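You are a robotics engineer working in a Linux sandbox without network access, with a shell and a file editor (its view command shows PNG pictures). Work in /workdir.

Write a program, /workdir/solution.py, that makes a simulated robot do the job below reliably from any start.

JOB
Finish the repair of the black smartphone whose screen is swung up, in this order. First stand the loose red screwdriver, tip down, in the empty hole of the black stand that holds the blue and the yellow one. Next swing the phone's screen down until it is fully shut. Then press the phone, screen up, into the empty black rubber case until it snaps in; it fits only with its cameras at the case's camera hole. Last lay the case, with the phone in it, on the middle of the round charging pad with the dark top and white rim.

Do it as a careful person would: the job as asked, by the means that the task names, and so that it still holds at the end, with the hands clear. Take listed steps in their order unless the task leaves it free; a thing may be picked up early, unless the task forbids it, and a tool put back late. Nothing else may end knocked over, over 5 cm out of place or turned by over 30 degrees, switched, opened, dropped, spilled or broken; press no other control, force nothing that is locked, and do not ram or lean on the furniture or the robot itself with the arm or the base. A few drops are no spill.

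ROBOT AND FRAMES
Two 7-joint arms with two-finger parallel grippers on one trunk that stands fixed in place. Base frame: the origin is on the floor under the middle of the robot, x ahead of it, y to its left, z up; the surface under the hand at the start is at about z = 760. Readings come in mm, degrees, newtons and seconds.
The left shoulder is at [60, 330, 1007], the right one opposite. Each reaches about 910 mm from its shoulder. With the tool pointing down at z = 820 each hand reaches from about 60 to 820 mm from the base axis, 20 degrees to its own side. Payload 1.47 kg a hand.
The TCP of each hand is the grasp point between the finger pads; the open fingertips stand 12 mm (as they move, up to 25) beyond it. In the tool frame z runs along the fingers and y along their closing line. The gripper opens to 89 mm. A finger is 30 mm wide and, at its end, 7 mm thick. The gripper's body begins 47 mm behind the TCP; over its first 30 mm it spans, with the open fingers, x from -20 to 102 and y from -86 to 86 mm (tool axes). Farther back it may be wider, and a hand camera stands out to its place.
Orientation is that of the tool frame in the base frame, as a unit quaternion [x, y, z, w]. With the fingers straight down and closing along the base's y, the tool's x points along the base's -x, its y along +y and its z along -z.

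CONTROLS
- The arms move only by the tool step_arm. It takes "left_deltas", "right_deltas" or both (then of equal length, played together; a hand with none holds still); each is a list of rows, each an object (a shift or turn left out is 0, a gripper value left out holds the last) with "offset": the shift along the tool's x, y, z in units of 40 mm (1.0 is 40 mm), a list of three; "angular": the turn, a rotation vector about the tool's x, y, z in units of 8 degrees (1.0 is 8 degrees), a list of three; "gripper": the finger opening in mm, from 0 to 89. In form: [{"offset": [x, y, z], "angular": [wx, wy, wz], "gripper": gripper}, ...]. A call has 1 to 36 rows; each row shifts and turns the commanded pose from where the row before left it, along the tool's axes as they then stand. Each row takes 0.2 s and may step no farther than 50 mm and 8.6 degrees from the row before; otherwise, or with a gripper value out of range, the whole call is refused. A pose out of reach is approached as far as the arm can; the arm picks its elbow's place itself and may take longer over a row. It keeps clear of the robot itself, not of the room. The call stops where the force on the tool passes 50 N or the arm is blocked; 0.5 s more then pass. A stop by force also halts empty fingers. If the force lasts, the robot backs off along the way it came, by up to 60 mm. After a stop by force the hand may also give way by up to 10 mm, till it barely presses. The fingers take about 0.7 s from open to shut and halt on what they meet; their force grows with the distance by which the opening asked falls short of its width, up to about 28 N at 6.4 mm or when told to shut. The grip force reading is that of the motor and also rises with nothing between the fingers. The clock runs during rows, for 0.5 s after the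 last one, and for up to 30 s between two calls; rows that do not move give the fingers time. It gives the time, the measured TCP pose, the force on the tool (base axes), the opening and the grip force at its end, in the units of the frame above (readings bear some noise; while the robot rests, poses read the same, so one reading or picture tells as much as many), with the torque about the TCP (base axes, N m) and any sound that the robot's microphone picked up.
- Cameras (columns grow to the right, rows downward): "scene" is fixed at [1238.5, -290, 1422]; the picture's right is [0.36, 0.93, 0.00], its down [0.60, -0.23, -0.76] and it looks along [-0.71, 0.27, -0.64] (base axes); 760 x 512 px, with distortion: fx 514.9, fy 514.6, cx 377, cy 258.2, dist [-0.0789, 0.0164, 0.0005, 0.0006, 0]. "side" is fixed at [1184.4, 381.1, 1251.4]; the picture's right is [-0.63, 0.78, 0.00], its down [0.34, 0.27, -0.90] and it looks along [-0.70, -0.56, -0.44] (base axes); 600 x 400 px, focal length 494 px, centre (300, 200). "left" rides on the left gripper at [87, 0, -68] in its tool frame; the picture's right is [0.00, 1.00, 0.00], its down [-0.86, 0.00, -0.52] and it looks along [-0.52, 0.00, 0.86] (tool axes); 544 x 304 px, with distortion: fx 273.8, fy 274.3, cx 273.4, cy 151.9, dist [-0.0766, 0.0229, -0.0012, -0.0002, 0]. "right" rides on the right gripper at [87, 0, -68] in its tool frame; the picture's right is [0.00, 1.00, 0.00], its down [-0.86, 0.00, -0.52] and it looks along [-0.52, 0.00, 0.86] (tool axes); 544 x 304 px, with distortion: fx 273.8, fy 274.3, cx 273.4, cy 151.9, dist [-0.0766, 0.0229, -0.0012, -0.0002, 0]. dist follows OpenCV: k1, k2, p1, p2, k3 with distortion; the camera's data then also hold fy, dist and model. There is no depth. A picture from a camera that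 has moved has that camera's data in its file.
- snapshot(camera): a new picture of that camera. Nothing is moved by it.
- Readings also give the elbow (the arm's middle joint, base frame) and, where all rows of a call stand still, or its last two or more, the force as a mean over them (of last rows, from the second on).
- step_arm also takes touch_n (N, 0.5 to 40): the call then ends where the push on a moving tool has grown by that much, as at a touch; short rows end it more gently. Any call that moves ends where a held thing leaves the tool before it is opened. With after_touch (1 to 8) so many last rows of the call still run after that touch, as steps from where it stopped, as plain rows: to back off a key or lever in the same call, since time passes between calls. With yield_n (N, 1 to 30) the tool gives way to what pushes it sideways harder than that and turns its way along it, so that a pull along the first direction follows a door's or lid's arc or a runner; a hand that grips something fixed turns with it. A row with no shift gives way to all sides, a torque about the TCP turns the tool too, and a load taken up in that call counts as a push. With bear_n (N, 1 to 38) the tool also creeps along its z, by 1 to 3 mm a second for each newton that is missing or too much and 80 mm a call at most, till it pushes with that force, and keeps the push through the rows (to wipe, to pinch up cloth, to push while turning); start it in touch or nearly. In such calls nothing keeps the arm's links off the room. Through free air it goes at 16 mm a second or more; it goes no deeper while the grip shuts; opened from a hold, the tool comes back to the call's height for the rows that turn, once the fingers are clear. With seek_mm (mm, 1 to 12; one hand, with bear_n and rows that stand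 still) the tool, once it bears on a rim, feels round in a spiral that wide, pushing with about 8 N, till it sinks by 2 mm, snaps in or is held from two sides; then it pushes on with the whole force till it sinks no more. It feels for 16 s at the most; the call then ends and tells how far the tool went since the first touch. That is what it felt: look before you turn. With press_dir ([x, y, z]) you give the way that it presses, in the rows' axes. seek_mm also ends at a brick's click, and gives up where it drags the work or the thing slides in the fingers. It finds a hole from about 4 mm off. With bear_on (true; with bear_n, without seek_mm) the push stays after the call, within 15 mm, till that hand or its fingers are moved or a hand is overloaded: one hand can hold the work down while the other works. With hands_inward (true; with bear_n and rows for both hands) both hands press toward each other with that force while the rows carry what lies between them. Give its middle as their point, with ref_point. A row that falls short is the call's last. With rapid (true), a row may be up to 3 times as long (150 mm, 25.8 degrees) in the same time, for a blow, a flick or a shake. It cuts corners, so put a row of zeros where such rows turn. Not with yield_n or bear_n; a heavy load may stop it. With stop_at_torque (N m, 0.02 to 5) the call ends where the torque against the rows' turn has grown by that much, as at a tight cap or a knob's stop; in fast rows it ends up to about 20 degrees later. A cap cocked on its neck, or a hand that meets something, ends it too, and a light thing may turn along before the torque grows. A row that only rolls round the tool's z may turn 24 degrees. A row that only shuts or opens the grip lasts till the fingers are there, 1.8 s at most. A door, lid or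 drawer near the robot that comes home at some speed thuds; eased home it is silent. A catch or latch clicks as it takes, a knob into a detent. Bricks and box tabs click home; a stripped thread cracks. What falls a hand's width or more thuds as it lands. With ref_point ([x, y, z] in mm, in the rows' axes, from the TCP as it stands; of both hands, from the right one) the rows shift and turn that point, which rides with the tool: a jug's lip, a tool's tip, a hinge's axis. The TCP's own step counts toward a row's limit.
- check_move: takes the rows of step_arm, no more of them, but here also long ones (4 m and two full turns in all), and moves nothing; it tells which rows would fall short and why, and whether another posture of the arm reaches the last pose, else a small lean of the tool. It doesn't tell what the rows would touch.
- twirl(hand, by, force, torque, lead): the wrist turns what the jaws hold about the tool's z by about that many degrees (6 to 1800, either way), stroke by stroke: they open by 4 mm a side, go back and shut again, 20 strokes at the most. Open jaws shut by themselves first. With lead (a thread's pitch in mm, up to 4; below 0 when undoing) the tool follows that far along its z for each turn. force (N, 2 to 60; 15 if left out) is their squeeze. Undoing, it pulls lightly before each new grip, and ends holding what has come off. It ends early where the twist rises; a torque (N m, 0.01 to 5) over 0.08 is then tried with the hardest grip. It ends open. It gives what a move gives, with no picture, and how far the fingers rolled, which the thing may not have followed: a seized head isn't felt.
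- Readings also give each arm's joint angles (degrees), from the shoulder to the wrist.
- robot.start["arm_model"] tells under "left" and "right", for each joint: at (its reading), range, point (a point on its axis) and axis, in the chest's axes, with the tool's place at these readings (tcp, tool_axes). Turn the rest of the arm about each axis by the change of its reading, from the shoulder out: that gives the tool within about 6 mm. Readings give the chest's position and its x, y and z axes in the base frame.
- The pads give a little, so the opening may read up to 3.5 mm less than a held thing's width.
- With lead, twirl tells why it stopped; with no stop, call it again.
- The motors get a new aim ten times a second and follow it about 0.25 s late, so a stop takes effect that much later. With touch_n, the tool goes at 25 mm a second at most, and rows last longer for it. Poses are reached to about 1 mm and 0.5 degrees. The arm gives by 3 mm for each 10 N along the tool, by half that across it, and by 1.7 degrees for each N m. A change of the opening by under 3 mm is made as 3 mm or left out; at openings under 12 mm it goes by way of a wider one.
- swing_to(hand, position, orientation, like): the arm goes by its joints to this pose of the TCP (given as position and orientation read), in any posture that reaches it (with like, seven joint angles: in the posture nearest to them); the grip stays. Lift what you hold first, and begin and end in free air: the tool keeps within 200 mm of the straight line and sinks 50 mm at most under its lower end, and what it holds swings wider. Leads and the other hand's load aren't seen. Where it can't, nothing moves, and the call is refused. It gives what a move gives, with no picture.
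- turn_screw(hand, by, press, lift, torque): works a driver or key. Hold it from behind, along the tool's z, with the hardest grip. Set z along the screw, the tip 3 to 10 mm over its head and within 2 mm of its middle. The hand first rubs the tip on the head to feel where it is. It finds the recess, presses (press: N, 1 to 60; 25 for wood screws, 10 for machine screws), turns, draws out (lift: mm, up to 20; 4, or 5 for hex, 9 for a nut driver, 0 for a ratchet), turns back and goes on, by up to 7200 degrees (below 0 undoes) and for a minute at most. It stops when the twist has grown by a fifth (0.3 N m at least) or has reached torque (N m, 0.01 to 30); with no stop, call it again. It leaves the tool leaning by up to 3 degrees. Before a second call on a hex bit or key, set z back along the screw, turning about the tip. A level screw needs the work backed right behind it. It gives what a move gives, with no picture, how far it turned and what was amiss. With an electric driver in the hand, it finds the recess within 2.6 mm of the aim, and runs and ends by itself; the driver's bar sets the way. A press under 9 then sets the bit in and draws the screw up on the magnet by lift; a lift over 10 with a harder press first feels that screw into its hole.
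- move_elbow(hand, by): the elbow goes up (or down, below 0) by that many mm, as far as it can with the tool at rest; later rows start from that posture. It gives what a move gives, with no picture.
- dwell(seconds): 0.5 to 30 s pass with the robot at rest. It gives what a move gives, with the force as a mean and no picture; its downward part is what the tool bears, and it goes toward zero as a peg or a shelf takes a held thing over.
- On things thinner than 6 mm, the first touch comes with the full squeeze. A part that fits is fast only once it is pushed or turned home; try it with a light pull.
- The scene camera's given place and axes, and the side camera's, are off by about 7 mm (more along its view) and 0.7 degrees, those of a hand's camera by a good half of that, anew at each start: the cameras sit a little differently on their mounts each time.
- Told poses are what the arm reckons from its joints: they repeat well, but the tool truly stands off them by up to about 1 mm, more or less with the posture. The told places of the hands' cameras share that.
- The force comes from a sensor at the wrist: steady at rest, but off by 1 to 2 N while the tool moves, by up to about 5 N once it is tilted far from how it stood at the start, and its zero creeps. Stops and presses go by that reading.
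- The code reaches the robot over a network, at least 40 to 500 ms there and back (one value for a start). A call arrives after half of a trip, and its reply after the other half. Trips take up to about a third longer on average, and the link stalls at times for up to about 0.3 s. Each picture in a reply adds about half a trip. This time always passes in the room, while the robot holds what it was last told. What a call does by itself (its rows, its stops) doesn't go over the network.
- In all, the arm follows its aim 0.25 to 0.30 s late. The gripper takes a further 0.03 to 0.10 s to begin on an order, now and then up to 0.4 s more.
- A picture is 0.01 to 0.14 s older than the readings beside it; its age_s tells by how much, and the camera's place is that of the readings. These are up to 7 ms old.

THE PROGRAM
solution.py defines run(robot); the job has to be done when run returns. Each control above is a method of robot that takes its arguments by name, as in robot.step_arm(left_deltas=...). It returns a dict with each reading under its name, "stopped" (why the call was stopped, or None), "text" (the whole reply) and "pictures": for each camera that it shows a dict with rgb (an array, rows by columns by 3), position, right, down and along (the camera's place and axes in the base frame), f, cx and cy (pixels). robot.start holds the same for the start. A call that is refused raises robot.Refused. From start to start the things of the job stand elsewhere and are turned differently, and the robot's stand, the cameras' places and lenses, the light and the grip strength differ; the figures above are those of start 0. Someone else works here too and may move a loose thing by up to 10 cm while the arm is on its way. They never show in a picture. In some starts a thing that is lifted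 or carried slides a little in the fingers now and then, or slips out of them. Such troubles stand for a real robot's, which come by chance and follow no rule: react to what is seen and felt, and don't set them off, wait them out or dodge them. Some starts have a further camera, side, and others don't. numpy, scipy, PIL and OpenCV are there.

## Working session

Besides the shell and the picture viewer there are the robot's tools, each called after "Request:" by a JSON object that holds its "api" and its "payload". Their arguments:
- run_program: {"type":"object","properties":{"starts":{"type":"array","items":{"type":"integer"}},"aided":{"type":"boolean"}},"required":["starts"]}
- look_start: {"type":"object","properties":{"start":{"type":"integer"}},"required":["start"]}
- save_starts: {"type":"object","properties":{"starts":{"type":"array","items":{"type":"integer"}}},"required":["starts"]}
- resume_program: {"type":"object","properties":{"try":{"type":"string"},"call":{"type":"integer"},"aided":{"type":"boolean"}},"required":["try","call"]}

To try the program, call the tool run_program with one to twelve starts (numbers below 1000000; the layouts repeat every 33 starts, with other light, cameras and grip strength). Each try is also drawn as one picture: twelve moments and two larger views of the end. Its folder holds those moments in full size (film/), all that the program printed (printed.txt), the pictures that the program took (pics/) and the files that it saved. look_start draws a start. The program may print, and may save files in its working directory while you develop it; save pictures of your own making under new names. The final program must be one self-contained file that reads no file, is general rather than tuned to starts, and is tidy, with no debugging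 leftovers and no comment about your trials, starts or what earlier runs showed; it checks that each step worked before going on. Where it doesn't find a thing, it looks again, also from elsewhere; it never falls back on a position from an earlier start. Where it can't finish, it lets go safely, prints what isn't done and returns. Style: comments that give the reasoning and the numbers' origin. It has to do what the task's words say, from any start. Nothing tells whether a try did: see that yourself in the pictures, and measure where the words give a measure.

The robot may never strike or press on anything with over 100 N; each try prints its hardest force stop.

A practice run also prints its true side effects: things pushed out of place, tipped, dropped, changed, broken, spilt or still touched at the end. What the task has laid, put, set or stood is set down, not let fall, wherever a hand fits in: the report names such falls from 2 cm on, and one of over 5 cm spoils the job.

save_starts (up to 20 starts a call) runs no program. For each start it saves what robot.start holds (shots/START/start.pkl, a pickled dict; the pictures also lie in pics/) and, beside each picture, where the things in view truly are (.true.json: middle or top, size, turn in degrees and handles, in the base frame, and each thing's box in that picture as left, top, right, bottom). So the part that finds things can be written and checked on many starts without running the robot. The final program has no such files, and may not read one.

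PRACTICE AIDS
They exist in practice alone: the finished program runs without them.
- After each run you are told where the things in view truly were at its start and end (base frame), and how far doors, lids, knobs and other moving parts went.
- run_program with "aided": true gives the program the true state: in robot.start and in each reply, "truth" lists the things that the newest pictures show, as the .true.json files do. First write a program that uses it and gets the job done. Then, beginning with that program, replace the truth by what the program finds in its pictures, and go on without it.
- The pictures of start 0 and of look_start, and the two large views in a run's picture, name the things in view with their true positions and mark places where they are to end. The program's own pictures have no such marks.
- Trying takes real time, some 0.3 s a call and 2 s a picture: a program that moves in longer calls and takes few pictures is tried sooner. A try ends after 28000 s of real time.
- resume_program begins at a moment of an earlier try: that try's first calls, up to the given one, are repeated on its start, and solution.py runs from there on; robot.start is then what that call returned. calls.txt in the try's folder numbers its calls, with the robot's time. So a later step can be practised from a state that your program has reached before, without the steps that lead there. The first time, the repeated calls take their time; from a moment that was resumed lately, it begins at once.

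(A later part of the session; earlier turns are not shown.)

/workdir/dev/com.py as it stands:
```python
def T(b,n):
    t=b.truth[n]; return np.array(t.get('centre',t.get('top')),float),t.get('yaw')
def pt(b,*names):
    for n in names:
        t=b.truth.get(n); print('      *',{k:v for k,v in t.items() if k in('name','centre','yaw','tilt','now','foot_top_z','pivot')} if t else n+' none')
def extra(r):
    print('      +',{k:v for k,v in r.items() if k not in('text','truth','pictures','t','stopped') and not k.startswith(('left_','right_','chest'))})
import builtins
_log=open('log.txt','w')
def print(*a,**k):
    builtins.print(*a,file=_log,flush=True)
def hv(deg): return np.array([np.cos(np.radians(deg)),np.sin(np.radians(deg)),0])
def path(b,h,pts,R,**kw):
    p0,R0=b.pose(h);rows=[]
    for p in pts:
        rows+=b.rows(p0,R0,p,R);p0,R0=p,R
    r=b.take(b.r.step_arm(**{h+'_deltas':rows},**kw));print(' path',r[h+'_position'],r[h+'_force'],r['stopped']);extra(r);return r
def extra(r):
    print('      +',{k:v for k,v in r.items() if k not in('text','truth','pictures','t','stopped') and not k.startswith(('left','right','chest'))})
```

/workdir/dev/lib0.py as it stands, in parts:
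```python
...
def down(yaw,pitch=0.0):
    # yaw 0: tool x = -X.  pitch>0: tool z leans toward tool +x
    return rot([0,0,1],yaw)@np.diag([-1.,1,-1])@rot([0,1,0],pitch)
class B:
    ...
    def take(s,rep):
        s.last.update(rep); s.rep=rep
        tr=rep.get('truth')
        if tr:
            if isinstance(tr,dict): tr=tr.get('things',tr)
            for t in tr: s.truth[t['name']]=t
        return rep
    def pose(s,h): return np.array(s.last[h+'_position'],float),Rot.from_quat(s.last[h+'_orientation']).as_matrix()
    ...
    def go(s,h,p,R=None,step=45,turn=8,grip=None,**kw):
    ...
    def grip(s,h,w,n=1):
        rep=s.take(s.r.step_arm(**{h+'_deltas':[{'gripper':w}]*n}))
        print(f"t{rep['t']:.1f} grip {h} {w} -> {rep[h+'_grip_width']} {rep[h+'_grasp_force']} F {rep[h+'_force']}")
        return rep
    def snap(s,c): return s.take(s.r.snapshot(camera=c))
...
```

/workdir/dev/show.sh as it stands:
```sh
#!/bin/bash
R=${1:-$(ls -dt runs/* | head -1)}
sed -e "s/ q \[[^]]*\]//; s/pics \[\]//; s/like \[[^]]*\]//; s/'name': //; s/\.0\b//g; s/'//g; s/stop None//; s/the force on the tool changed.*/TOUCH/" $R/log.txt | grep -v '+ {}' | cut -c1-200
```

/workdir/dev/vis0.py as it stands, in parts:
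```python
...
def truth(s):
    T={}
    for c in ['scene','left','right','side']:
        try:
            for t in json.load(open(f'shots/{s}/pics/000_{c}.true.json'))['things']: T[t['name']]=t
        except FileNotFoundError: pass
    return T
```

```bash
cd /workdir; dev/show.sh | grep -v '^t.*grip\|stopped in row [0-9]* (left hand): "' | cut -c1-120
```

```text
t55.6 go left [416.9 -43.1 797. ] err [0.7 0.1 0.5] 0.16 F [-0.4, -0.3, -1.6] w 71.6  
      black smartphone [418, -40, 781] -94 0 [778, 784]
      black phone case [418, -40, 765] -94 0 [760, 770]
TRIAL 4 0 0
t56.6 go left [417.32 -46.99 795.  ] err [-0.22 -0.41 -0.3 ] 0.16 F [-0.1, -0.1, -1.5] w 71.6  
t58.7 go left [417.32 -46.99 781.  ] err [ 0.18 -0.71  9.1 ] 0.11 F [0, -0.1, -1.5] w 71.6 stop stopped in row 7 (left h
      black smartphone [417, -45, 773] -94 0 [770, 776]
      black phone case [418, -40, 765] -94 0 [760, 770]
      black smartphone [418, -45, 769] -94 4 [761, 777]
      black phone case [418, -40, 765] -94 0 [760, 770]
t63 go left [417.32 -46.99 855.  ] err [-0.32  1.19  0.1 ] 0.41 F [-0.3, -0.4, -0.4] w 80  
t65.9 go left [417.32 -46.99 803.  ] err [ 0.78 -0.51  0.9 ] 0.16 F [-0.1, -0.4, 0.2] w 0  
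t68 go left [417.32 -46.99 781.  ] err [ 0.58 -0.71 18.5 ] 0.16 F [0.1, 0, 0.7] w 0 stop stopped in row 7 (left hand): T
      black smartphone [418, -45, 769] -94 4 [761, 777]
      black phone case [418, -40, 765] -94 0 [760, 770]
bear 10 [418.3, -47.9, 799.1] [-3, 3.8, 10.1]
      black smartphone [418, -45, 769] -94 4 [761, 777]
      black phone case [418, -40, 765] -94 0 [760, 770]
bear 20 [418.7, -48.3, 798.7] [-5.5, 7.4, 20]
      black smartphone [418, -46, 769] -94 4 [761, 776]
      black phone case [418, -41, 765] -93 0 [760, 770]
bear 35 [419.2, -49.2, 798.1] [-9.9, 11.9, 34.3]
      + {heard: click}
      black smartphone [419, -47, 769] -94 4 [761, 776]
      black phone case [419, -41, 765] -93 0 [760, 770]
t74.3 go left [417.32 -46.99 875.  ] err [ -1.22   0.19 -19.4 ] 1.06 F [-0.2, -0.1, -0.4] w 0  
```

```bash
cd /workdir; sed -n 26,34p runs/008_start0/calls.txt; cat > dev/e5.py <<'E'
def run(robot):
    b=B(robot); Z=np.array([0,0,1.]); h='left'
    def st(): 
        t=b.truth['black smartphone'];k=b.truth['black phone case']; return (t['centre'],t['yaw'],t['tilt'],t['foot_top_z'],k['centre'],k['yaw'])
    p,R=b.pose(h); p[2]=760+17.7+3.5
    b.go(h,p,step=4); b.grip(h,0); pg=b.pose(h)[0]; b.go(h,p+Z*30,step=10); print(st()); b.snap(h)
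    first=True
    for dx,dy,dw in [(0,0,0),(1,0,0),(2,0,0),(3,0,0),(-1,0,0),(-2,0,0),(-3,0,0),(0,1,0),(0,2,0),(0,3,0),(0,-1,0),(0,-2,0),(0,0,1),(0,0,2),(0,0,3),(0,0,-1),(0,0,-2),(0,0,0)]:
        for k in range(2):
            cc,cy=T(b,'black phone case'); c,yw=T(b,'black smartphone'); p0,R0=b.pose(h)
            R=down(cy+180+dw); p=cc+hv(cy)*dx+hv(cy+90)*dy-R@(R0.T@(c-p0)); p[2]=pg[2]+(30 if first else 14); first=False
            b.go(h,p,R,step=25)
        s0=st()
        b.go(h,p-Z*14,R,step=1,touch_n=2.5); pl=b.pose(h)[0]
        print('TRIAL',dx,dy,dw,'rise',round(pl[2]-pg[2],1),'xy err',(pl-p)[:2],b.last['left_force'],b.last['left_ft_torque'],st())
        b.snap(h)
        b.go(h,p,R,step=5)
E
cat dev/lib0.py dev/kin0.py dev/com.py dev/e5.py > solution.py
```

```text
26 39.5 s snapshot
27 42.0 s swing_to
28 42.2 s snapshot
29 43.4 s step_arm
30 44.7 s step_arm
31 46.4 s step_arm
32 46.6 s snapshot
33 48.3 s step_arm
34 48.5 s snapshot
```

Request:
{"api": "resume_program", "payload": {"try": "008_start0", "call": 30, "aided": true}}

```text
start 0: the program ran to its end; ended at 144 s after 94 calls; force stops 0; side effects: phone is still touched; phone screen is still touched; picture: runs/010_start0/film.png
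truly, at the start (base frame, mm): red precision screwdriver middle [643.0, 205.0, 766.0], turned -135.0 degrees; front driver stand hole top [475.0, -178.0, 764.0], turned -135.0 degrees; phone screen middle [600.0, 52.0, 804.0], turned to 95.0 degrees (shut 0.0, open 115.0); black phone case middle [418.0, -40.0, 765.0], turned -94.0 degrees; charging pad top [676.0, -218.0, 770.0], turned 144.0 degrees; blue precision screwdriver middle [498.0, -198.0, 819.0], turned -135.0 degrees; yellow precision screwdriver middle [518.0, -218.0, 819.0], turned -135.0 degrees; black driver stand middle [495.0, -198.0, 781.0], turned -135.0 degrees; black speaker module middle [560.0, -87.0, 772.0], turned 163.0 degrees; grey loudspeaker middle [579.0, -155.0, 763.0], turned -135.0 degrees; red phone battery middle [557.0, -84.0, 768.0], turned -139.0 degrees; opened phone middle [564.0, -92.0, 767.0], turned -139.0 degrees; flat screen pouch middle [564.0, -91.0, 762.0], turned -134.0 degrees; clear zip bag middle [598.0, -166.0, 765.0], its own corners [[550.0, -114.0, 775.0], [528.0, -184.0, 767.0], [647.0, -219.0, 761.0], [668.0, -148.0, 762.0]], 100% lying open; wireless charging pad cord middle [632.0, -247.0, 782.0]; black sub board middle [614.0, -133.0, 762.0], turned -135.0 degrees
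truly, at the end (base frame, mm): red precision screwdriver middle [643.0, 205.0, 766.0], turned -135.0 degrees; front driver stand hole top [475.0, -178.0, 764.0], turned -135.0 degrees; phone screen middle [418.0, -40.0, 778.0], turned to 0.5 degrees (shut 0.0, open 115.0); black phone case middle [418.0, -40.0, 765.0], turned -94.0 degrees; charging pad top [676.0, -218.0, 770.0], turned 144.0 degrees; black smartphone middle [418.0, -40.0, 774.0], turned -94.0 degrees; black phone battery middle [410.0, -42.0, 774.0], turned -94.0 degrees; screen connector middle [438.0, -33.0, 775.0], turned to 0.0 degrees (shut 0.0, open 45.0); battery connector middle [436.0, -55.0, 775.0], turned to 0.0 degrees (shut 0.0, open 45.0); red phone battery middle [557.0, -84.0, 768.0], turned -139.0 degrees; black speaker module middle [560.0, -87.0, 772.0], turned 163.0 degrees; flat screen pouch middle [564.0, -91.0, 762.0], turned -134.0 degrees; opened phone middle [564.0, -92.0, 767.0], turned -139.0 degrees; black driver stand middle [495.0, -198.0, 781.0], turned -135.0 degrees; blue precision screwdriver middle [498.0, -198.0, 819.0], turned -135.0 degrees; grey loudspeaker middle [579.0, -155.0, 763.0], turned -135.0 degrees
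truly, parts that move: phone screen turns from 0 (shut) to 115 (open) degrees: 95 at the start, -0 to 95 on the way, 0.5 at the end; battery connector turns from 0 (shut) to 45 (open) degrees: 0 at the start, 0 to 0 on the way, 0 at the end; screen connector turns from 0 (shut) to 45 (open) degrees: 0 at the start, 0 to 0 on the way, 0 at the end; case side button slides from 0 (shut) to 1 (open) mm: -0 at the start, -0 to -0 on the way, -0 at the end
```

```bash
cd /workdir; dev/show.sh | head -4; dev/show.sh | grep TRIAL | cut -c1-200
```

```text
t46.2 go left [575.6  80.7 781.2] err [ 0.2  0.3 -0.1] 0.00 F [-0.1, 0, 0.1] w 84  
t47.8 grip left 0 -> 71.6 27.7 F [0.6, 0.2, 0]
t49.1 go left [575.6  80.7 811.2] err [-0.1 -0.8  0.1] 0.00 F [-0.2, -0.3, -1.7] w 71.6  
([577, 81, 793], -143, 0, [790, 796], [418, -40, 765], -94)
TRIAL 0 0 0 rise 7.5 xy err [0.02 0.72] [-0.1, -0.5, -1.4] [0.05, -0.01, 0.01] ([418, -39, 770], -94, 0, [767, 774], [418, -40, 765], -94)
TRIAL 1 0 0 rise 9.6 xy err [0.47 0.17] [0, 0.1, -1.6] [-0.02, -0.01, 0] ([419, -41, 773], -94, 0, [769, 776], [418, -40, 765], -94)
TRIAL 2 0 0 rise 9.6 xy err [-0.47 -0.3 ] [-0.2, 0, -1.5] [-0.01, -0.02, 0] ([417, -42, 773], -94, 0, [770, 776], [418, -41, 765], -94)
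TRIAL 3 0 0 rise 10 xy err [0.33 0.32] [-0.2, -0.2, -1.3] [0.02, -0.02, 0] ([418, -44, 773], -94, 0, [770, 777], [418, -41, 765], -94)
TRIAL -1 0 0 rise 9.3 xy err [-0.35 -0.33] [0, 0.1, -1.1] [0.01, 0.03, 0] ([418, -40, 772], -94, 0, [769, 776], [418, -41, 765], -94)
TRIAL -2 0 0 rise 9.5 xy err [ 0.33 -0.19] [-0.5, -0.1, -1.7] [-0.01, -0.07, 0] ([419, -39, 772], -94, 0, [769, 776], [418, -40, 765], -94)
TRIAL -3 0 0 rise 10.2 xy err [0.26 1.04] [-0.2, 0.1, -1] [0.05, 0, 0] ([418, -36, 773], -94, 0, [770, 777], [418, -40, 765], -94)
TRIAL 0 1 0 rise 9.9 xy err [ 0.53 -0.31] [-0.2, 0.1, -1.4] [-0.04, -0.03, -0.01] ([419, -40, 773], -94, 0, [770, 776], [418, -40, 765], -94)
TRIAL 0 2 0 rise 9 xy err [-0.13 -0.76] [-0.4, -0.1, -1.5] [0, -0.07, 0] ([420, -41, 772], -94, 0, [769, 776], [419, -40, 765], -94)
TRIAL 0 3 0 rise 10.2 xy err [-0.3  -0.07] [-0.4, -0.5, -1.7] [0.04, -0.06, -0.01] ([421, -40, 773], -94, 0, [770, 777], [419, -40, 765], -94)
TRIAL 0 -1 0 rise 7.2 xy err [ 0.27 -0.34] [-0.2, -0.3, -0.3] [0.05, 0, 0.01] ([418, -40, 770], -94, 0, [767, 774], [419, -40, 765], -94)
TRIAL 0 -2 0 rise 8.9 xy err [-0.08 -0.27] [-0.1, 0.5, 0.2] [-0.1, 0.08, -0.05] ([417, -40, 772], -94, 0, [769, 775], [418, -40, 765], -94)
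TRIAL 0 0 1 rise 8.7 xy err [-0.28 -0.33] [-0.1, -0.3, 0.2] [0.08, 0.03, -0.01] ([417, -40, 772], -93, 0, [769, 775], [418, -40, 765], -94)
TRIAL 0 0 2 rise 10.1 xy err [ 0.31 -0.32] [0, -0.6, -0.8] [-0.01, -0.06, 0] ([418, -41, 773], -92, 0, [770, 776], [418, -40, 765], -94)
TRIAL 0 0 3 rise 13.4 xy err [-0.5  -0.22] [-0.2, 0.1, -0.9] [0.04, 0.02, 0] ([418, -40, 774], -91, 0, [770, 777], [418, -40, 765], -94)
TRIAL 0 0 -1 rise 13 xy err [ 0.3  -0.01] [-0.3, -0.2, -1.6] [0.02, -0.04, -0.01] ([418, -40, 773], -95, 0, [770, 776], [418, -40, 765], -94)
TRIAL 0 0 -2 rise 13.5 xy err [-1.1  -0.62] [-0.2, -0.3, -1.4] [0.03, -0.03, -0.01] ([417, -41, 774], -96, 1, [770, 777], [418, -40, 765], -94)
TRIAL 0 0 0 rise 11.5 xy err [0.15 0.84] [-0.2, -0.2, -1.6] [0, -0.02, 0] ([419, -39, 771], -94, 1, [768, 775], [418, -40, 765], -94)
```

```bash
cd /workdir; cat > dev/e5.py <<'E'
def run(robot):
    b=B(robot); Z=np.array([0,0,1.]); h='left'
    def st(): 
        t=b.truth['black smartphone'];k=b.truth['black phone case']; return (t['centre'],t['yaw'],t['tilt'],t['foot_top_z'],k['centre'],k['yaw'],b.truth['phone screen']['now'])
    p,R=b.pose(h); p[2]=760+17.7+2.5
    b.go(h,p,step=4); b.grip(h,0); pg=b.pose(h)[0]; b.go(h,p+Z*30,step=10); print(st()); b.snap(h)
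    first=True
    for mode,dx,dy,dw in [('drag',-5,3,0),('seek',1.5,1,0),('seek',-1,-1.5,0.7),('seek',1,0,-1)]:
        for k in range(2):
            cc,cy=T(b,'black phone case'); c,yw=T(b,'black smartphone'); p0,R0=b.pose(h)
            R=down(cy+180+dw); p=cc+hv(cy)*dx+hv(cy+90)*dy-R@(R0.T@(c-p0)); p[2]=pg[2]+(30 if first else 16); first=False
            b.go(h,p,R,step=25)
        b.go(h,p-Z*14,R,step=1,touch_n=2.5); pl=b.pose(h)[0]
        print('TRIAL',mode,dx,dy,dw,'rise',round(pl[2]-pg[2],1),st())
        if mode=='drag':
            for f,sg in ((2,1),(2,-1),(5,1),(5,-1)):
                r=b.take(robot.step_arm(left_deltas=[{}]*3+[{'offset':[sg/40,0,0]}]*10,bear_n=f)); print('TRIAL  drag',f,r['left_position'],r['left_force'],r['stopped'],st())
        else:
            r=b.take(robot.step_arm(left_deltas=[{}]*3,bear_n=6,seek_mm=3)); print('TRIAL  seek',r['t'],r['left_position'][2]-pg[2],r['left_force'],r['stopped'],st()); extra(r)
        b.snap(h)
        b.go(h,p,R,step=5)
E
cat dev/lib0.py dev/kin0.py dev/com.py dev/e5.py > solution.py
```

```text
(no output)
```

Request:
{"api": "resume_program", "payload": {"try": "008_start0", "call": 30, "aided": true}}

```text
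start 0: the program ran to its end; ended at 112 s after 31 calls; force stops 0; side effects: phone is still touched; phone screen is still touched; picture: runs/011_start0/film.png
truly, at the start (base frame, mm): red precision screwdriver middle [643.0, 205.0, 766.0], turned -135.0 degrees; front driver stand hole top [475.0, -178.0, 764.0], turned -135.0 degrees; phone screen middle [600.0, 52.0, 804.0], turned to 95.0 degrees (shut 0.0, open 115.0); black phone case middle [418.0, -40.0, 765.0], turned -94.0 degrees; charging pad top [676.0, -218.0, 770.0], turned 144.0 degrees; blue precision screwdriver middle [498.0, -198.0, 819.0], turned -135.0 degrees; yellow precision screwdriver middle [518.0, -218.0, 819.0], turned -135.0 degrees; black driver stand middle [495.0, -198.0, 781.0], turned -135.0 degrees; black speaker module middle [560.0, -87.0, 772.0], turned 163.0 degrees; grey loudspeaker middle [579.0, -155.0, 763.0], turned -135.0 degrees; red phone battery middle [557.0, -84.0, 768.0], turned -139.0 degrees; opened phone middle [564.0, -92.0, 767.0], turned -139.0 degrees; flat screen pouch middle [564.0, -91.0, 762.0], turned -134.0 degrees; clear zip bag middle [598.0, -166.0, 765.0], its own corners [[550.0, -114.0, 775.0], [528.0, -184.0, 767.0], [647.0, -219.0, 761.0], [668.0, -148.0, 762.0]], 100% lying open; wireless charging pad cord middle [632.0, -247.0, 782.0]; black sub board middle [614.0, -133.0, 762.0], turned -135.0 degrees
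truly, at the end (base frame, mm): red precision screwdriver middle [643.0, 205.0, 766.0], turned -135.0 degrees; front driver stand hole top [475.0, -178.0, 764.0], turned -135.0 degrees; phone screen middle [402.0, -33.0, 778.0], turned to 0.2 degrees (shut 0.0, open 115.0); black phone case middle [401.0, -33.0, 765.0], turned -98.0 degrees; charging pad top [676.0, -218.0, 770.0], turned 144.0 degrees; black smartphone middle [402.0, -33.0, 774.0], turned -97.0 degrees; red phone battery middle [557.0, -84.0, 768.0], turned -139.0 degrees; black speaker module middle [560.0, -87.0, 772.0], turned 163.0 degrees; flat screen pouch middle [564.0, -91.0, 762.0], turned -134.0 degrees; opened phone middle [564.0, -92.0, 767.0], turned -139.0 degrees; black driver stand middle [495.0, -198.0, 781.0], turned -135.0 degrees; blue precision screwdriver middle [498.0, -198.0, 819.0], turned -135.0 degrees; grey loudspeaker middle [579.0, -155.0, 763.0], turned -135.0 degrees; yellow precision screwdriver middle [518.0, -218.0, 819.0], turned -135.0 degrees; black sub board middle [614.0, -133.0, 762.0], turned -135.0 degrees; clear zip bag middle [598.0, -166.0, 765.0], its own corners [[550.0, -114.0, 775.0], [528.0, -184.0, 767.0], [647.0, -219.0, 761.0], [668.0, -148.0, 762.0]], 100% lying open
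truly, parts that move: phone screen turns from 0 (shut) to 115 (open) degrees: 95 at the start, -0 to 95 on the way, 0.2 at the end; case side button slides from 0 (shut) to 1 (open) mm: -0 at the start, -0 to -0 on the way, -0 at the end
```

```bash
cd /workdir; R=$(ls -dt runs/* | head -1); grep 'TRIAL\|+' $R/log.txt | sed 's/\.0\b//g'| cut -c1-420
```

```text
TRIAL drag -5 3 0 rise 14.7 ([422, -35, 774], -94, 0, [771, 777], [418, -40, 765], -94, 0.5)
TRIAL  drag 2 [421.2, -47.6, 794.6] [-0.2, 0.8, 0.1] None ([421, -45, 773], -94, 0, [770, 777], [418, -44, 765], -93, 0.5)
TRIAL  drag 2 [421.9, -37.7, 794.3] [0.2, -1, -0.3] None ([422, -35, 773], -94, 0, [770, 776], [413, -35, 765], -97, 0.6)
TRIAL  drag 5 [421, -47.2, 794.5] [0.1, 1.9, 1.2] None ([421, -45, 773], -94, 0, [770, 776], [408, -42, 765], -93, 0.4)
TRIAL  drag 5 [421.2, -39.2, 794.4] [-0.7, -3.2, 1.6] None ([421, -37, 773], -94, 0, [770, 776], [403, -37, 765], -95, 0.3)
TRIAL seek 1.5 1 0 rise 14.2 ([404, -37, 773], -96, 0, [770, 776], [402, -35, 765], -96, 0.2)
TRIAL  seek 79.6 8.800000000000068 [0.7, -0.7, 0.7] stopped in row 3 (left hand): it sank and bears again, or is held from two sides; the commanded pose is now the measured one ([399, -38, 768], -97, 1, [763, 772], [399, -38, 765], -98, 0.2)
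      + {'the left tool went since the first touch': [-5, -0.9, -5.4], 'stopped in row 3 (left hand)': 'it sank and bears again, or is held from two sides; the commanded pose is now the measured one'}
TRIAL seek -1 -1.5 0.7 rise 13.2 ([400, -37, 772], -96, 0, [769, 775], [401, -38, 765], -97, 0.1)
TRIAL  seek 97.6 8.600000000000023 [-7.1, -2, 6.8] None ([400, -29, 767], -97, 1, [763, 771], [400, -29, 765], -98, 0.2)
      + {'the left tool went since the first touch': [0.3, 8.7, -4.2]}
TRIAL seek 1 0 -1 rise 13.2 ([403, -33, 772], -97, 0, [769, 775], [403, -32, 765], -96, 0.2)
TRIAL  seek 110.5 8.700000000000045 [1.3, -1.4, 0.6] stopped in row 3 (left hand): it sank and bears again, or is held from two sides; the commanded pose is now the measured one ([401, -34, 767], -98, 0, [764, 771], [401, -34, 765], -98, 0.2)
      + {'the left tool went since the first touch': [-1.5, -0.4, -3.7], 'stopped in row 3 (left hand)': 'it sank and bears again, or is held from two sides; the commanded pose is now the measured one'}
```

```bash
cd /workdir; ls; ls dev runs; cat dev/lib0.py dev/kin0.py dev/com.py
```

```text
dev
pics
runs
sheet.py
shots
solution.py
start0
up.py
v
dev:
com.py
e1.py
e2.py
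e3.py
e4.py
e5.py
kin0.py
lib0.py
show.sh
t_kin.py
vis0.py

runs:
003_start0
004_start0
005_start0
006_start0
007_start0
007_start2
007_start5
007_start9
008_start0
009_start0
010_start0
011_start0
import numpy as np, cv2, time
from scipy.spatial.transform import Rotation as Rot
np.set_printoptions(precision=2, suppress=True, linewidth=160)
def unit(v):
    v=np.asarray(v,float); return v/np.linalg.norm(v)
def rot(axis,deg): return Rot.from_rotvec(unit(axis)*np.radians(deg)).as_matrix()
def down(yaw,pitch=0.0):
    # yaw 0: tool x = -X.  pitch>0: tool z leans toward tool +x
    return rot([0,0,1],yaw)@np.diag([-1.,1,-1])@rot([0,1,0],pitch)
class B:
    def __init__(s,robot):
        s.r=robot; s.last=dict(robot.start); s.truth={}; s.take(robot.start)
    def take(s,rep):
        s.last.update(rep); s.rep=rep
        tr=rep.get('truth')
        if tr:
            if isinstance(tr,dict): tr=tr.get('things',tr)
            for t in tr: s.truth[t['name']]=t
        return rep
    def pose(s,h): return np.array(s.last[h+'_position'],float),Rot.from_quat(s.last[h+'_orientation']).as_matrix()
    def rows(s,p0,R0,p1,R1,step=45,turn=8,grip=None):
        rv=Rot.from_matrix(R0.T@R1).as_rotvec()
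        n=max(1,int(np.ceil(max(np.linalg.norm(p1-p0)/step,np.degrees(np.linalg.norm(rv))/turn))))
        out=[];R=R0
        for i in range(n):
            row={'offset':(R.T@(p1-p0)/n/40).tolist(),'angular':(np.degrees(rv)/n/8).tolist()}
            if grip is not None: row['gripper']=grip
            out.append(row); R=R@Rot.from_rotvec(rv/n).as_matrix()
        return out
    def go(s,h,p,R=None,step=45,turn=8,grip=None,**kw):
        p0,R0=s.pose(h); R=R0 if R is None else R; p=np.array(p,float)
        rows=s.rows(p0,R0,p,R,step,turn,grip)
        for i in range(0,len(rows),36):
            rep=s.take(s.r.step_arm(**{h+'_deltas':rows[i:i+36]},**kw))
            if rep['stopped']: break
        p1,R1=s.pose(h)
        print(f"t{rep['t']:.1f} go {h} {p} err {p1-p} {np.degrees(Rot.from_matrix(R.T@R1).magnitude()):.2f} F {rep[h+'_force']} w {rep[h+'_grip_width']} q {rep[h+'_joint angles']} stop {rep['stopped']} pics {list(rep.get('pictures',{}))}")
        return rep
    def grip(s,h,w,n=1):
        rep=s.take(s.r.step_arm(**{h+'_deltas':[{'gripper':w}]*n}))
        print(f"t{rep['t']:.1f} grip {h} {w} -> {rep[h+'_grip_width']} {rep[h+'_grasp_force']} F {rep[h+'_force']}")
        return rep
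    def snap(s,c): return s.take(s.r.snapshot(camera=c))
    def look(s,h,pt,yaw,dist,tilt=0):
        # camera axis through pt; tilt 0: camera straight down; 31: tool straight down
        R=down(yaw,31.2-tilt)
        al=R@unit([-0.518,0,0.855])
        p=np.array(pt,float)-al*dist-R@np.array([87,0,-68.])
        return s.go(h,p,R)
def best_sol(b,h,p,R):
    if not hasattr(b,'A'): b.A={k:Arm(b.r.start['arm_model'][k],np.array(b.r.start['chest position'])) for k in('left','right')} if 'arm_model' in b.r.start else None
    A=b.A[h]; q0=np.radians(b.last[h+'_joint angles'])
    S=A.sols(np.array(p,float),R,16); q=A.ik(np.array(p,float),R,q0)
    if q is not None: S.append(q)
    if not S: return None
    def cost(q): return -min(A.margin(q),35)*2+np.degrees(np.abs(q-q0)).sum()*0.15-A.fk(q)[2][3][2]*0.2+max(0,30-np.degrees(q[5]))
    return min(S,key=cost)
def swing(b,h,p,R):
    q=best_sol(b,h,p,R)
    if q is None: print('no ik',h,p); return None
    try:
        rep=b.take(b.r.swing_to(hand=h,position=list(map(float,p)),orientation=Rot.from_matrix(R).as_quat().tolist(),like=np.degrees(q).tolist()))
    except b.r.Refused as e:
        print('refused',e); return None
    p1,R1=b.pose(h)
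    print(f"t{rep['t']:.1f} swing {h} {np.array(p)} err {p1-p} {np.degrees(Rot.from_matrix(R.T@R1).magnitude()):.2f} like {np.degrees(q).round()} q {rep[h+'_joint angles']} stop {rep['stopped']}")
    return rep
def look(b,h,pt,yaw,dist,tilt=0):
    R=down(yaw,31.2-tilt)
    al=R@unit([-0.518,0,0.855])
    p=np.array(pt,float)-al*dist-R@np.array([87,0,-68.])
    if swing(b,h,p,R): b.snap(h)
class Arm:
    def __init__(s,model,chest):
        s.at=np.radians(model['at']); s.lo,s.hi=np.radians(model['range']).T
        s.pt=np.array(model['point'],float)+chest; s.ax=np.array([unit(a) for a in model['axis']])
        s.tcp=np.array(model['tcp'],float)+chest
        u,_,vt=np.linalg.svd(np.array(model['tool_axes'],float).T); s.R0=u@vt
        s.K=np.array([[[0,-a[2],a[1]],[a[2],0,-a[0]],[-a[1],a[0],0]] for a in s.ax]); s.K2=s.K@s.K
    def fk(s,q):
        d=q-s.at
        Rs=np.eye(3)+np.sin(d)[:,None,None]*s.K+(1-np.cos(d))[:,None,None]*s.K2
        R=np.eye(3);t=np.zeros(3);P=np.empty((7,3));A=np.empty((7,3))
        for i in range(7):
            P[i]=R@s.pt[i]+t;A[i]=R@s.ax[i]
            R=R@Rs[i]; t=P[i]-R@s.pt[i]
        return R@s.tcp+t,R@s.R0,P,A
    def ik(s,p,R,q,it=60):
        q=q.copy()
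        for k in range(it):
            p1,R1,P,A=s.fk(q)
            e=np.r_[(p-p1)/300,cv2.Rodrigues(R@R1.T)[0].ravel()]
            J=np.vstack([np.cross(A,p1-P).T/300,A.T])
            Ji=J.T@np.linalg.inv(J@J.T+(1e-4+0.02*e@e)*np.eye(6))
            g=np.maximum(0,s.lo+0.6-q)-np.maximum(0,q-s.hi+0.6)
            g=g+0.4*np.r_[np.cross(A[:3],P[3]-P[:3])[:,2]/300,0,0,0,0]
            dq=Ji@e+(0.5*(g-Ji@(J@g)) if k<it-8 else 0)
            dq*=min(1,0.5/(np.abs(dq).max()+1e-9))
            q=np.clip(q+dq,s.lo,s.hi)
            if np.abs(dq).max()<2e-3 and e@e<1e-5: break
        p1,R1,P,A=s.fk(q)
        ok=np.linalg.norm(p-p1)<1.5 and np.linalg.norm(cv2.Rodrigues(R@R1.T)[0])<0.01
        return (q if ok else None)
    def margin(s,q): return np.degrees(np.minimum(q-s.lo,s.hi-q).min())
    def sols(s,p,R,n=12,seed=0):
        rg=np.random.default_rng(seed);out=[]
        for i in range(n):
            q=s.ik(p,R,s.at if i==0 else rg.uniform(s.lo,s.hi)*0.8)
            if q is not None and not any(np.abs(q-o).max()<0.3 for o in out): out.append(q)
        return out
def T(b,n):
    t=b.truth[n]; return np.array(t.get('centre',t.get('top')),float),t.get('yaw')
def pt(b,*names):
    for n in names:
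        t=b.truth.get(n); print('      *',{k:v for k,v in t.items() if k in('name','centre','yaw','tilt','now','foot_top_z','pivot')} if t else n+' none')
def extra(r):
    print('      +',{k:v for k,v in r.items() if k not in('text','truth','pictures','t','stopped') and not k.startswith(('left_','right_','chest'))})
import builtins
_log=open('log.txt','w')
def print(*a,**k):
    builtins.print(*a,file=_log,flush=True)
def hv(deg): return np.array([np.cos(np.radians(deg)),np.sin(np.radians(deg)),0])
def path(b,h,pts,R,**kw):
    p0,R0=b.pose(h);rows=[]
    for p in pts:
        rows+=b.rows(p0,R0,p,R);p0,R0=p,R
    r=b.take(b.r.step_arm(**{h+'_deltas':rows},**kw));print(' path',r[h+'_position'],r[h+'_force'],r['stopped']);extra(r);return r
def extra(r):
    print('      +',{k:v for k,v in r.items() if k not in('text','truth','pictures','t','stopped') and not k.startswith(('left','right','chest'))})
```

```bash
cd /workdir; cat dev/e3.py dev/e4.py dev/e5.py dev/vis0.py dev/show.sh sheet.py up.py
```

```text
def run(robot):
    b=B(robot)
    swing(b,'right',[380,-420,1050],down(0))
    h='left'
    c,yw=T(b,'red precision screwdriver'); d=np.array([.7071,-.7071,0])
    al=30
    R=down(135,al)
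    g=c+d*55-d*80   # grip point on axis
    corner=np.array([-10,0,20.]) # centre of the lowest rounded corner in tool
    p=g-R@corner; p[2]=760+24.8*np.cos(np.radians(al))+15*np.sin(np.radians(al))+0.3
    b.grip(h,35)
    swing(b,h,p+[0,0,70],R); b.snap(h)
    b.go(h,p+[0,0,10],R); b.go(h,p,R,step=2,touch_n=4); 
    b.grip(h,0); pt(b,'red precision screwdriver')
    p0,R0=b.pose(h); tip=R0.T@(c+d*55-p0); ax=R0.T@d; print('tip',tip,ax)
    for z in (10,30,60,120):
        b.go(h,p+[0,0,z],R,step=10);  pt(b,'red precision screwdriver')
    b.snap(h);
    hole,_=T(b,'front driver stand hole')
    R1=down(-45,-(90-al))
    p1=hole+[0,0,38+25]-R1@tip
    swing(b,h,p1+[0,0,60],R1); b.snap(h); pt(b,'red precision screwdriver')
    b.go(h,p1,R1); b.snap(h); pt(b,'red precision screwdriver')
    b.go(h,p1-[0,0,70],R1,step=3,touch_n=4); b.snap(h); pt(b,'red precision screwdriver','black driver stand')
    b.grip(h,24); pt(b,'red precision screwdriver','black driver stand')
    b.go(h,b.pose(h)[0]-R1[:,2]*70); b.snap(h); b.snap('side'); pt(b,'red precision screwdriver','black driver stand')
    b.go(h,b.pose(h)[0]+[0,0,80])
def run(robot):
    b=B(robot); Z=np.array([0,0,1.])
    swing(b,'right',[380,-420,1050],down(0))
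    h='left'
    R=down(37)
    swing(b,h,[577,82,930],R); b.snap(h)
    c,yw=T(b,'black smartphone'); u=-hv(yw); v=np.cross(u,Z)
    piv=np.array(b.truth['phone screen']['pivot']); piv=piv+u*((c-piv)@u)
    b.grip(h,0)
    def at(th,r=58): return piv-v*r*np.cos(np.radians(th))+Z*(r*np.sin(np.radians(th))+23.8)+v*9
    b.go(h,at(125)+Z*60,R); b.go(h,at(125),R); pt(b,'phone screen','black smartphone')
    for a0 in (120,90,60,30):
        path(b,h,[at(t) for t in range(a0,max(a0-30,9),-5)],R); pt(b,'phone screen','black smartphone')
    b.snap('side')
    r=b.go(h,b.pose(h)[0]-Z*15,R,step=2,touch_n=3); extra(r); pt(b,'phone screen','black smartphone')
    for f in (5,10,15,20,28,36):
        r=b.take(robot.step_arm(left_deltas=[{}]*5,bear_n=f)); print('bear',f,r[h+'_position'],r[h+'_force']); extra(r); pt(b,'phone screen','black smartphone')
    b.go(h,b.pose(h)[0]+Z*100,R); pt(b,'phone screen','black smartphone')
    b.grip(h,89)
    look(b,h,c,127,200)
    look(b,h,c,37,200,31)
    cc,cy=T(b,'black phone case'); R1=down(cy+180)
    look(b,h,cc,cy+180,200,31); pt(b,'black phone case')
    cc,cy=T(b,'black phone case'); R1=down(cy+180)
    c,yw=T(b,'black smartphone'); R=down(yw+180); u=-hv(yw)
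    p=c-u*3; p[2]=760+17.6+2
    swing(b,h,p+Z*90,R); b.snap(h); b.grip(h,84)
    b.go(h,p+Z*15,R); b.go(h,p,R,step=3,touch_n=4); b.snap(h)
    b.grip(h,0); pt(b,'phone screen','black smartphone','phone power key'); b.snap(h)
    p0,R0=b.pose(h); c,yw=T(b,'black smartphone'); off=R0.T@(c-p0); print('off',off)
    b.go(h,p+Z*40,R,step=15); pt(b,'phone screen','black smartphone'); b.snap(h)
    p1=cc-R1@off; p1[2]=p[2]+40
    b.go(h,p1,R1,step=25); b.snap(h); pt(b,'black smartphone','black phone case')
    p1[2]=p[2]+16; b.go(h,p1,R1,step=10); b.snap(h); pt(b,'black smartphone','black phone case')
    r=b.go(h,p1-Z*16,R1,step=1,touch_n=3); extra(r); b.snap(h); pt(b,'black smartphone','black phone case')
    b.grip(h,80); pt(b,'black smartphone','black phone case')
    b.go(h,p1+Z*60,R1); b.snap(h); b.snap('side'); b.grip(h,20)
    b.go(h,p1+Z*10,R1); r=b.go(h,p1-Z*16,R1,step=1,touch_n=3); extra(r);pt(b,'black smartphone','black phone case')
    for f in (5,10,15,20,28,36):
        r=b.take(robot.step_arm(left_deltas=[{}]*5,bear_n=f)); print('bear',f,r[h+'_position'],r[h+'_force']); extra(r); pt(b,'black smartphone','black phone case')
    b.go(h,p1+Z*80,R1); b.grip(h,89); b.snap(h); b.snap('side'); pt(b,'black smartphone','black phone case')
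def run(robot):
    b=B(robot); Z=np.array([0,0,1.]); h='left'
    def st(): 
        t=b.truth['black smartphone'];k=b.truth['black phone case']; return (t['centre'],t['yaw'],t['tilt'],t['foot_top_z'],k['centre'],k['yaw'],b.truth['phone screen']['now'])
    p,R=b.pose(h); p[2]=760+17.7+2.5
    b.go(h,p,step=4); b.grip(h,0); pg=b.pose(h)[0]; b.go(h,p+Z*30,step=10); print(st()); b.snap(h)
    first=True
    for mode,dx,dy,dw in [('drag',-5,3,0),('seek',1.5,1,0),('seek',-1,-1.5,0.7),('seek',1,0,-1)]:
        for k in range(2):
            cc,cy=T(b,'black phone case'); c,yw=T(b,'black smartphone'); p0,R0=b.pose(h)
            R=down(cy+180+dw); p=cc+hv(cy)*dx+hv(cy+90)*dy-R@(R0.T@(c-p0)); p[2]=pg[2]+(30 if first else 16); first=False
            b.go(h,p,R,step=25)
        b.go(h,p-Z*14,R,step=1,touch_n=2.5); pl=b.pose(h)[0]
        print('TRIAL',mode,dx,dy,dw,'rise',round(pl[2]-pg[2],1),st())
        if mode=='drag':
            for f,sg in ((2,1),(2,-1),(5,1),(5,-1)):
                r=b.take(robot.step_arm(left_deltas=[{}]*3+[{'offset':[sg/40,0,0]}]*10,bear_n=f)); print('TRIAL  drag',f,r['left_position'],r['left_force'],r['stopped'],st())
        else:
            r=b.take(robot.step_arm(left_deltas=[{}]*3,bear_n=6,seek_mm=3)); print('TRIAL  seek',r['t'],r['left_position'][2]-pg[2],r['left_force'],r['stopped'],st()); extra(r)
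        b.snap(h)
        b.go(h,p,R,step=5)
import numpy as np, cv2, json, pickle
def project(c,P):
    d=np.asarray(P,float)-np.array(c['position']); z=d@np.array(c['along']); x=d@np.array(c['right'])/z; y=d@np.array(c['down'])/z
    k=c.get('dist',[0]*5); r2=x*x+y*y; f=1+k[0]*r2+k[1]*r2*r2+k[4]*r2**3
    xd=x*f+2*k[2]*x*y+k[3]*(r2+2*x*x); yd=y*f+k[2]*(r2+2*y*y)+2*k[3]*x*y
    return np.stack([c['cx']+c['f']*xd,c['cy']+c.get('fy',c['f'])*yd],-1)
def ortho(c,im,ctr,half,res,z):
    g=np.arange(-half,half,res); Y,X=np.meshgrid(ctr[1]-g,ctr[0]-g)
    uv=project(c,np.stack([X,Y,0*X+z],-1)).astype(np.float32)
    return cv2.remap(im,uv[...,0],uv[...,1],cv2.INTER_CUBIC)
def truth(s):
    T={}
    for c in ['scene','left','right','side']:
        try:
            for t in json.load(open(f'shots/{s}/pics/000_{c}.true.json'))['things']: T[t['name']]=t
        except FileNotFoundError: pass
    return T
#!/bin/bash
R=${1:-$(ls -dt runs/* | head -1)}
sed -e "s/ q \[[^]]*\]//; s/pics \[\]//; s/like \[[^]]*\]//; s/'name': //; s/\.0\b//g; s/'//g; s/stop None//; s/the force on the tool changed.*/TOUCH/" $R/log.txt | grep -v '+ {}' | cut -c1-200
import sys,cv2,numpy as np
def sheet(files,out,cols,w,labels=None):
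    ims=[]
    for i,f in enumerate(files):
        im=cv2.imread(f) if isinstance(f,str) else f
        if im is None: im=np.zeros((100,150,3),np.uint8)
        im=cv2.resize(im,(w,int(im.shape[0]*w/im.shape[1])),interpolation=cv2.INTER_AREA if w<im.shape[1] else cv2.INTER_CUBIC)
        if labels: cv2.putText(im,str(labels[i]),(3,16),0,0.55,(0,255,255),2)
        ims.append(im)
    h=max(i.shape[0] for i in ims)
    rows=(len(ims)+cols-1)//cols
    S=np.zeros((rows*h,cols*w,3),np.uint8)
    for i,im in enumerate(ims): S[i//cols*h:i//cols*h+im.shape[0],i%cols*w:(i%cols+1)*w]=im
    cv2.imwrite(out,S)
if __name__=='__main__':
    out,cols,w=sys.argv[1],int(sys.argv[2]),int(sys.argv[3])
    fs=sys.argv[4:]
    sheet(fs,out,cols,w,[f.split('/')[-1][:-4] for f in fs])
import sys,cv2
# usage: up.py in out scale [x0 y0 x1 y1]
im=cv2.imread(sys.argv[1]); s=float(sys.argv[3])
if len(sys.argv)>4:
    x0,y0,x1,y1=map(int,sys.argv[4:8]); im=im[y0:y1,x0:x1]
cv2.imwrite(sys.argv[2],cv2.resize(im,None,fx=s,fy=s,interpolation=cv2.INTER_CUBIC))
```

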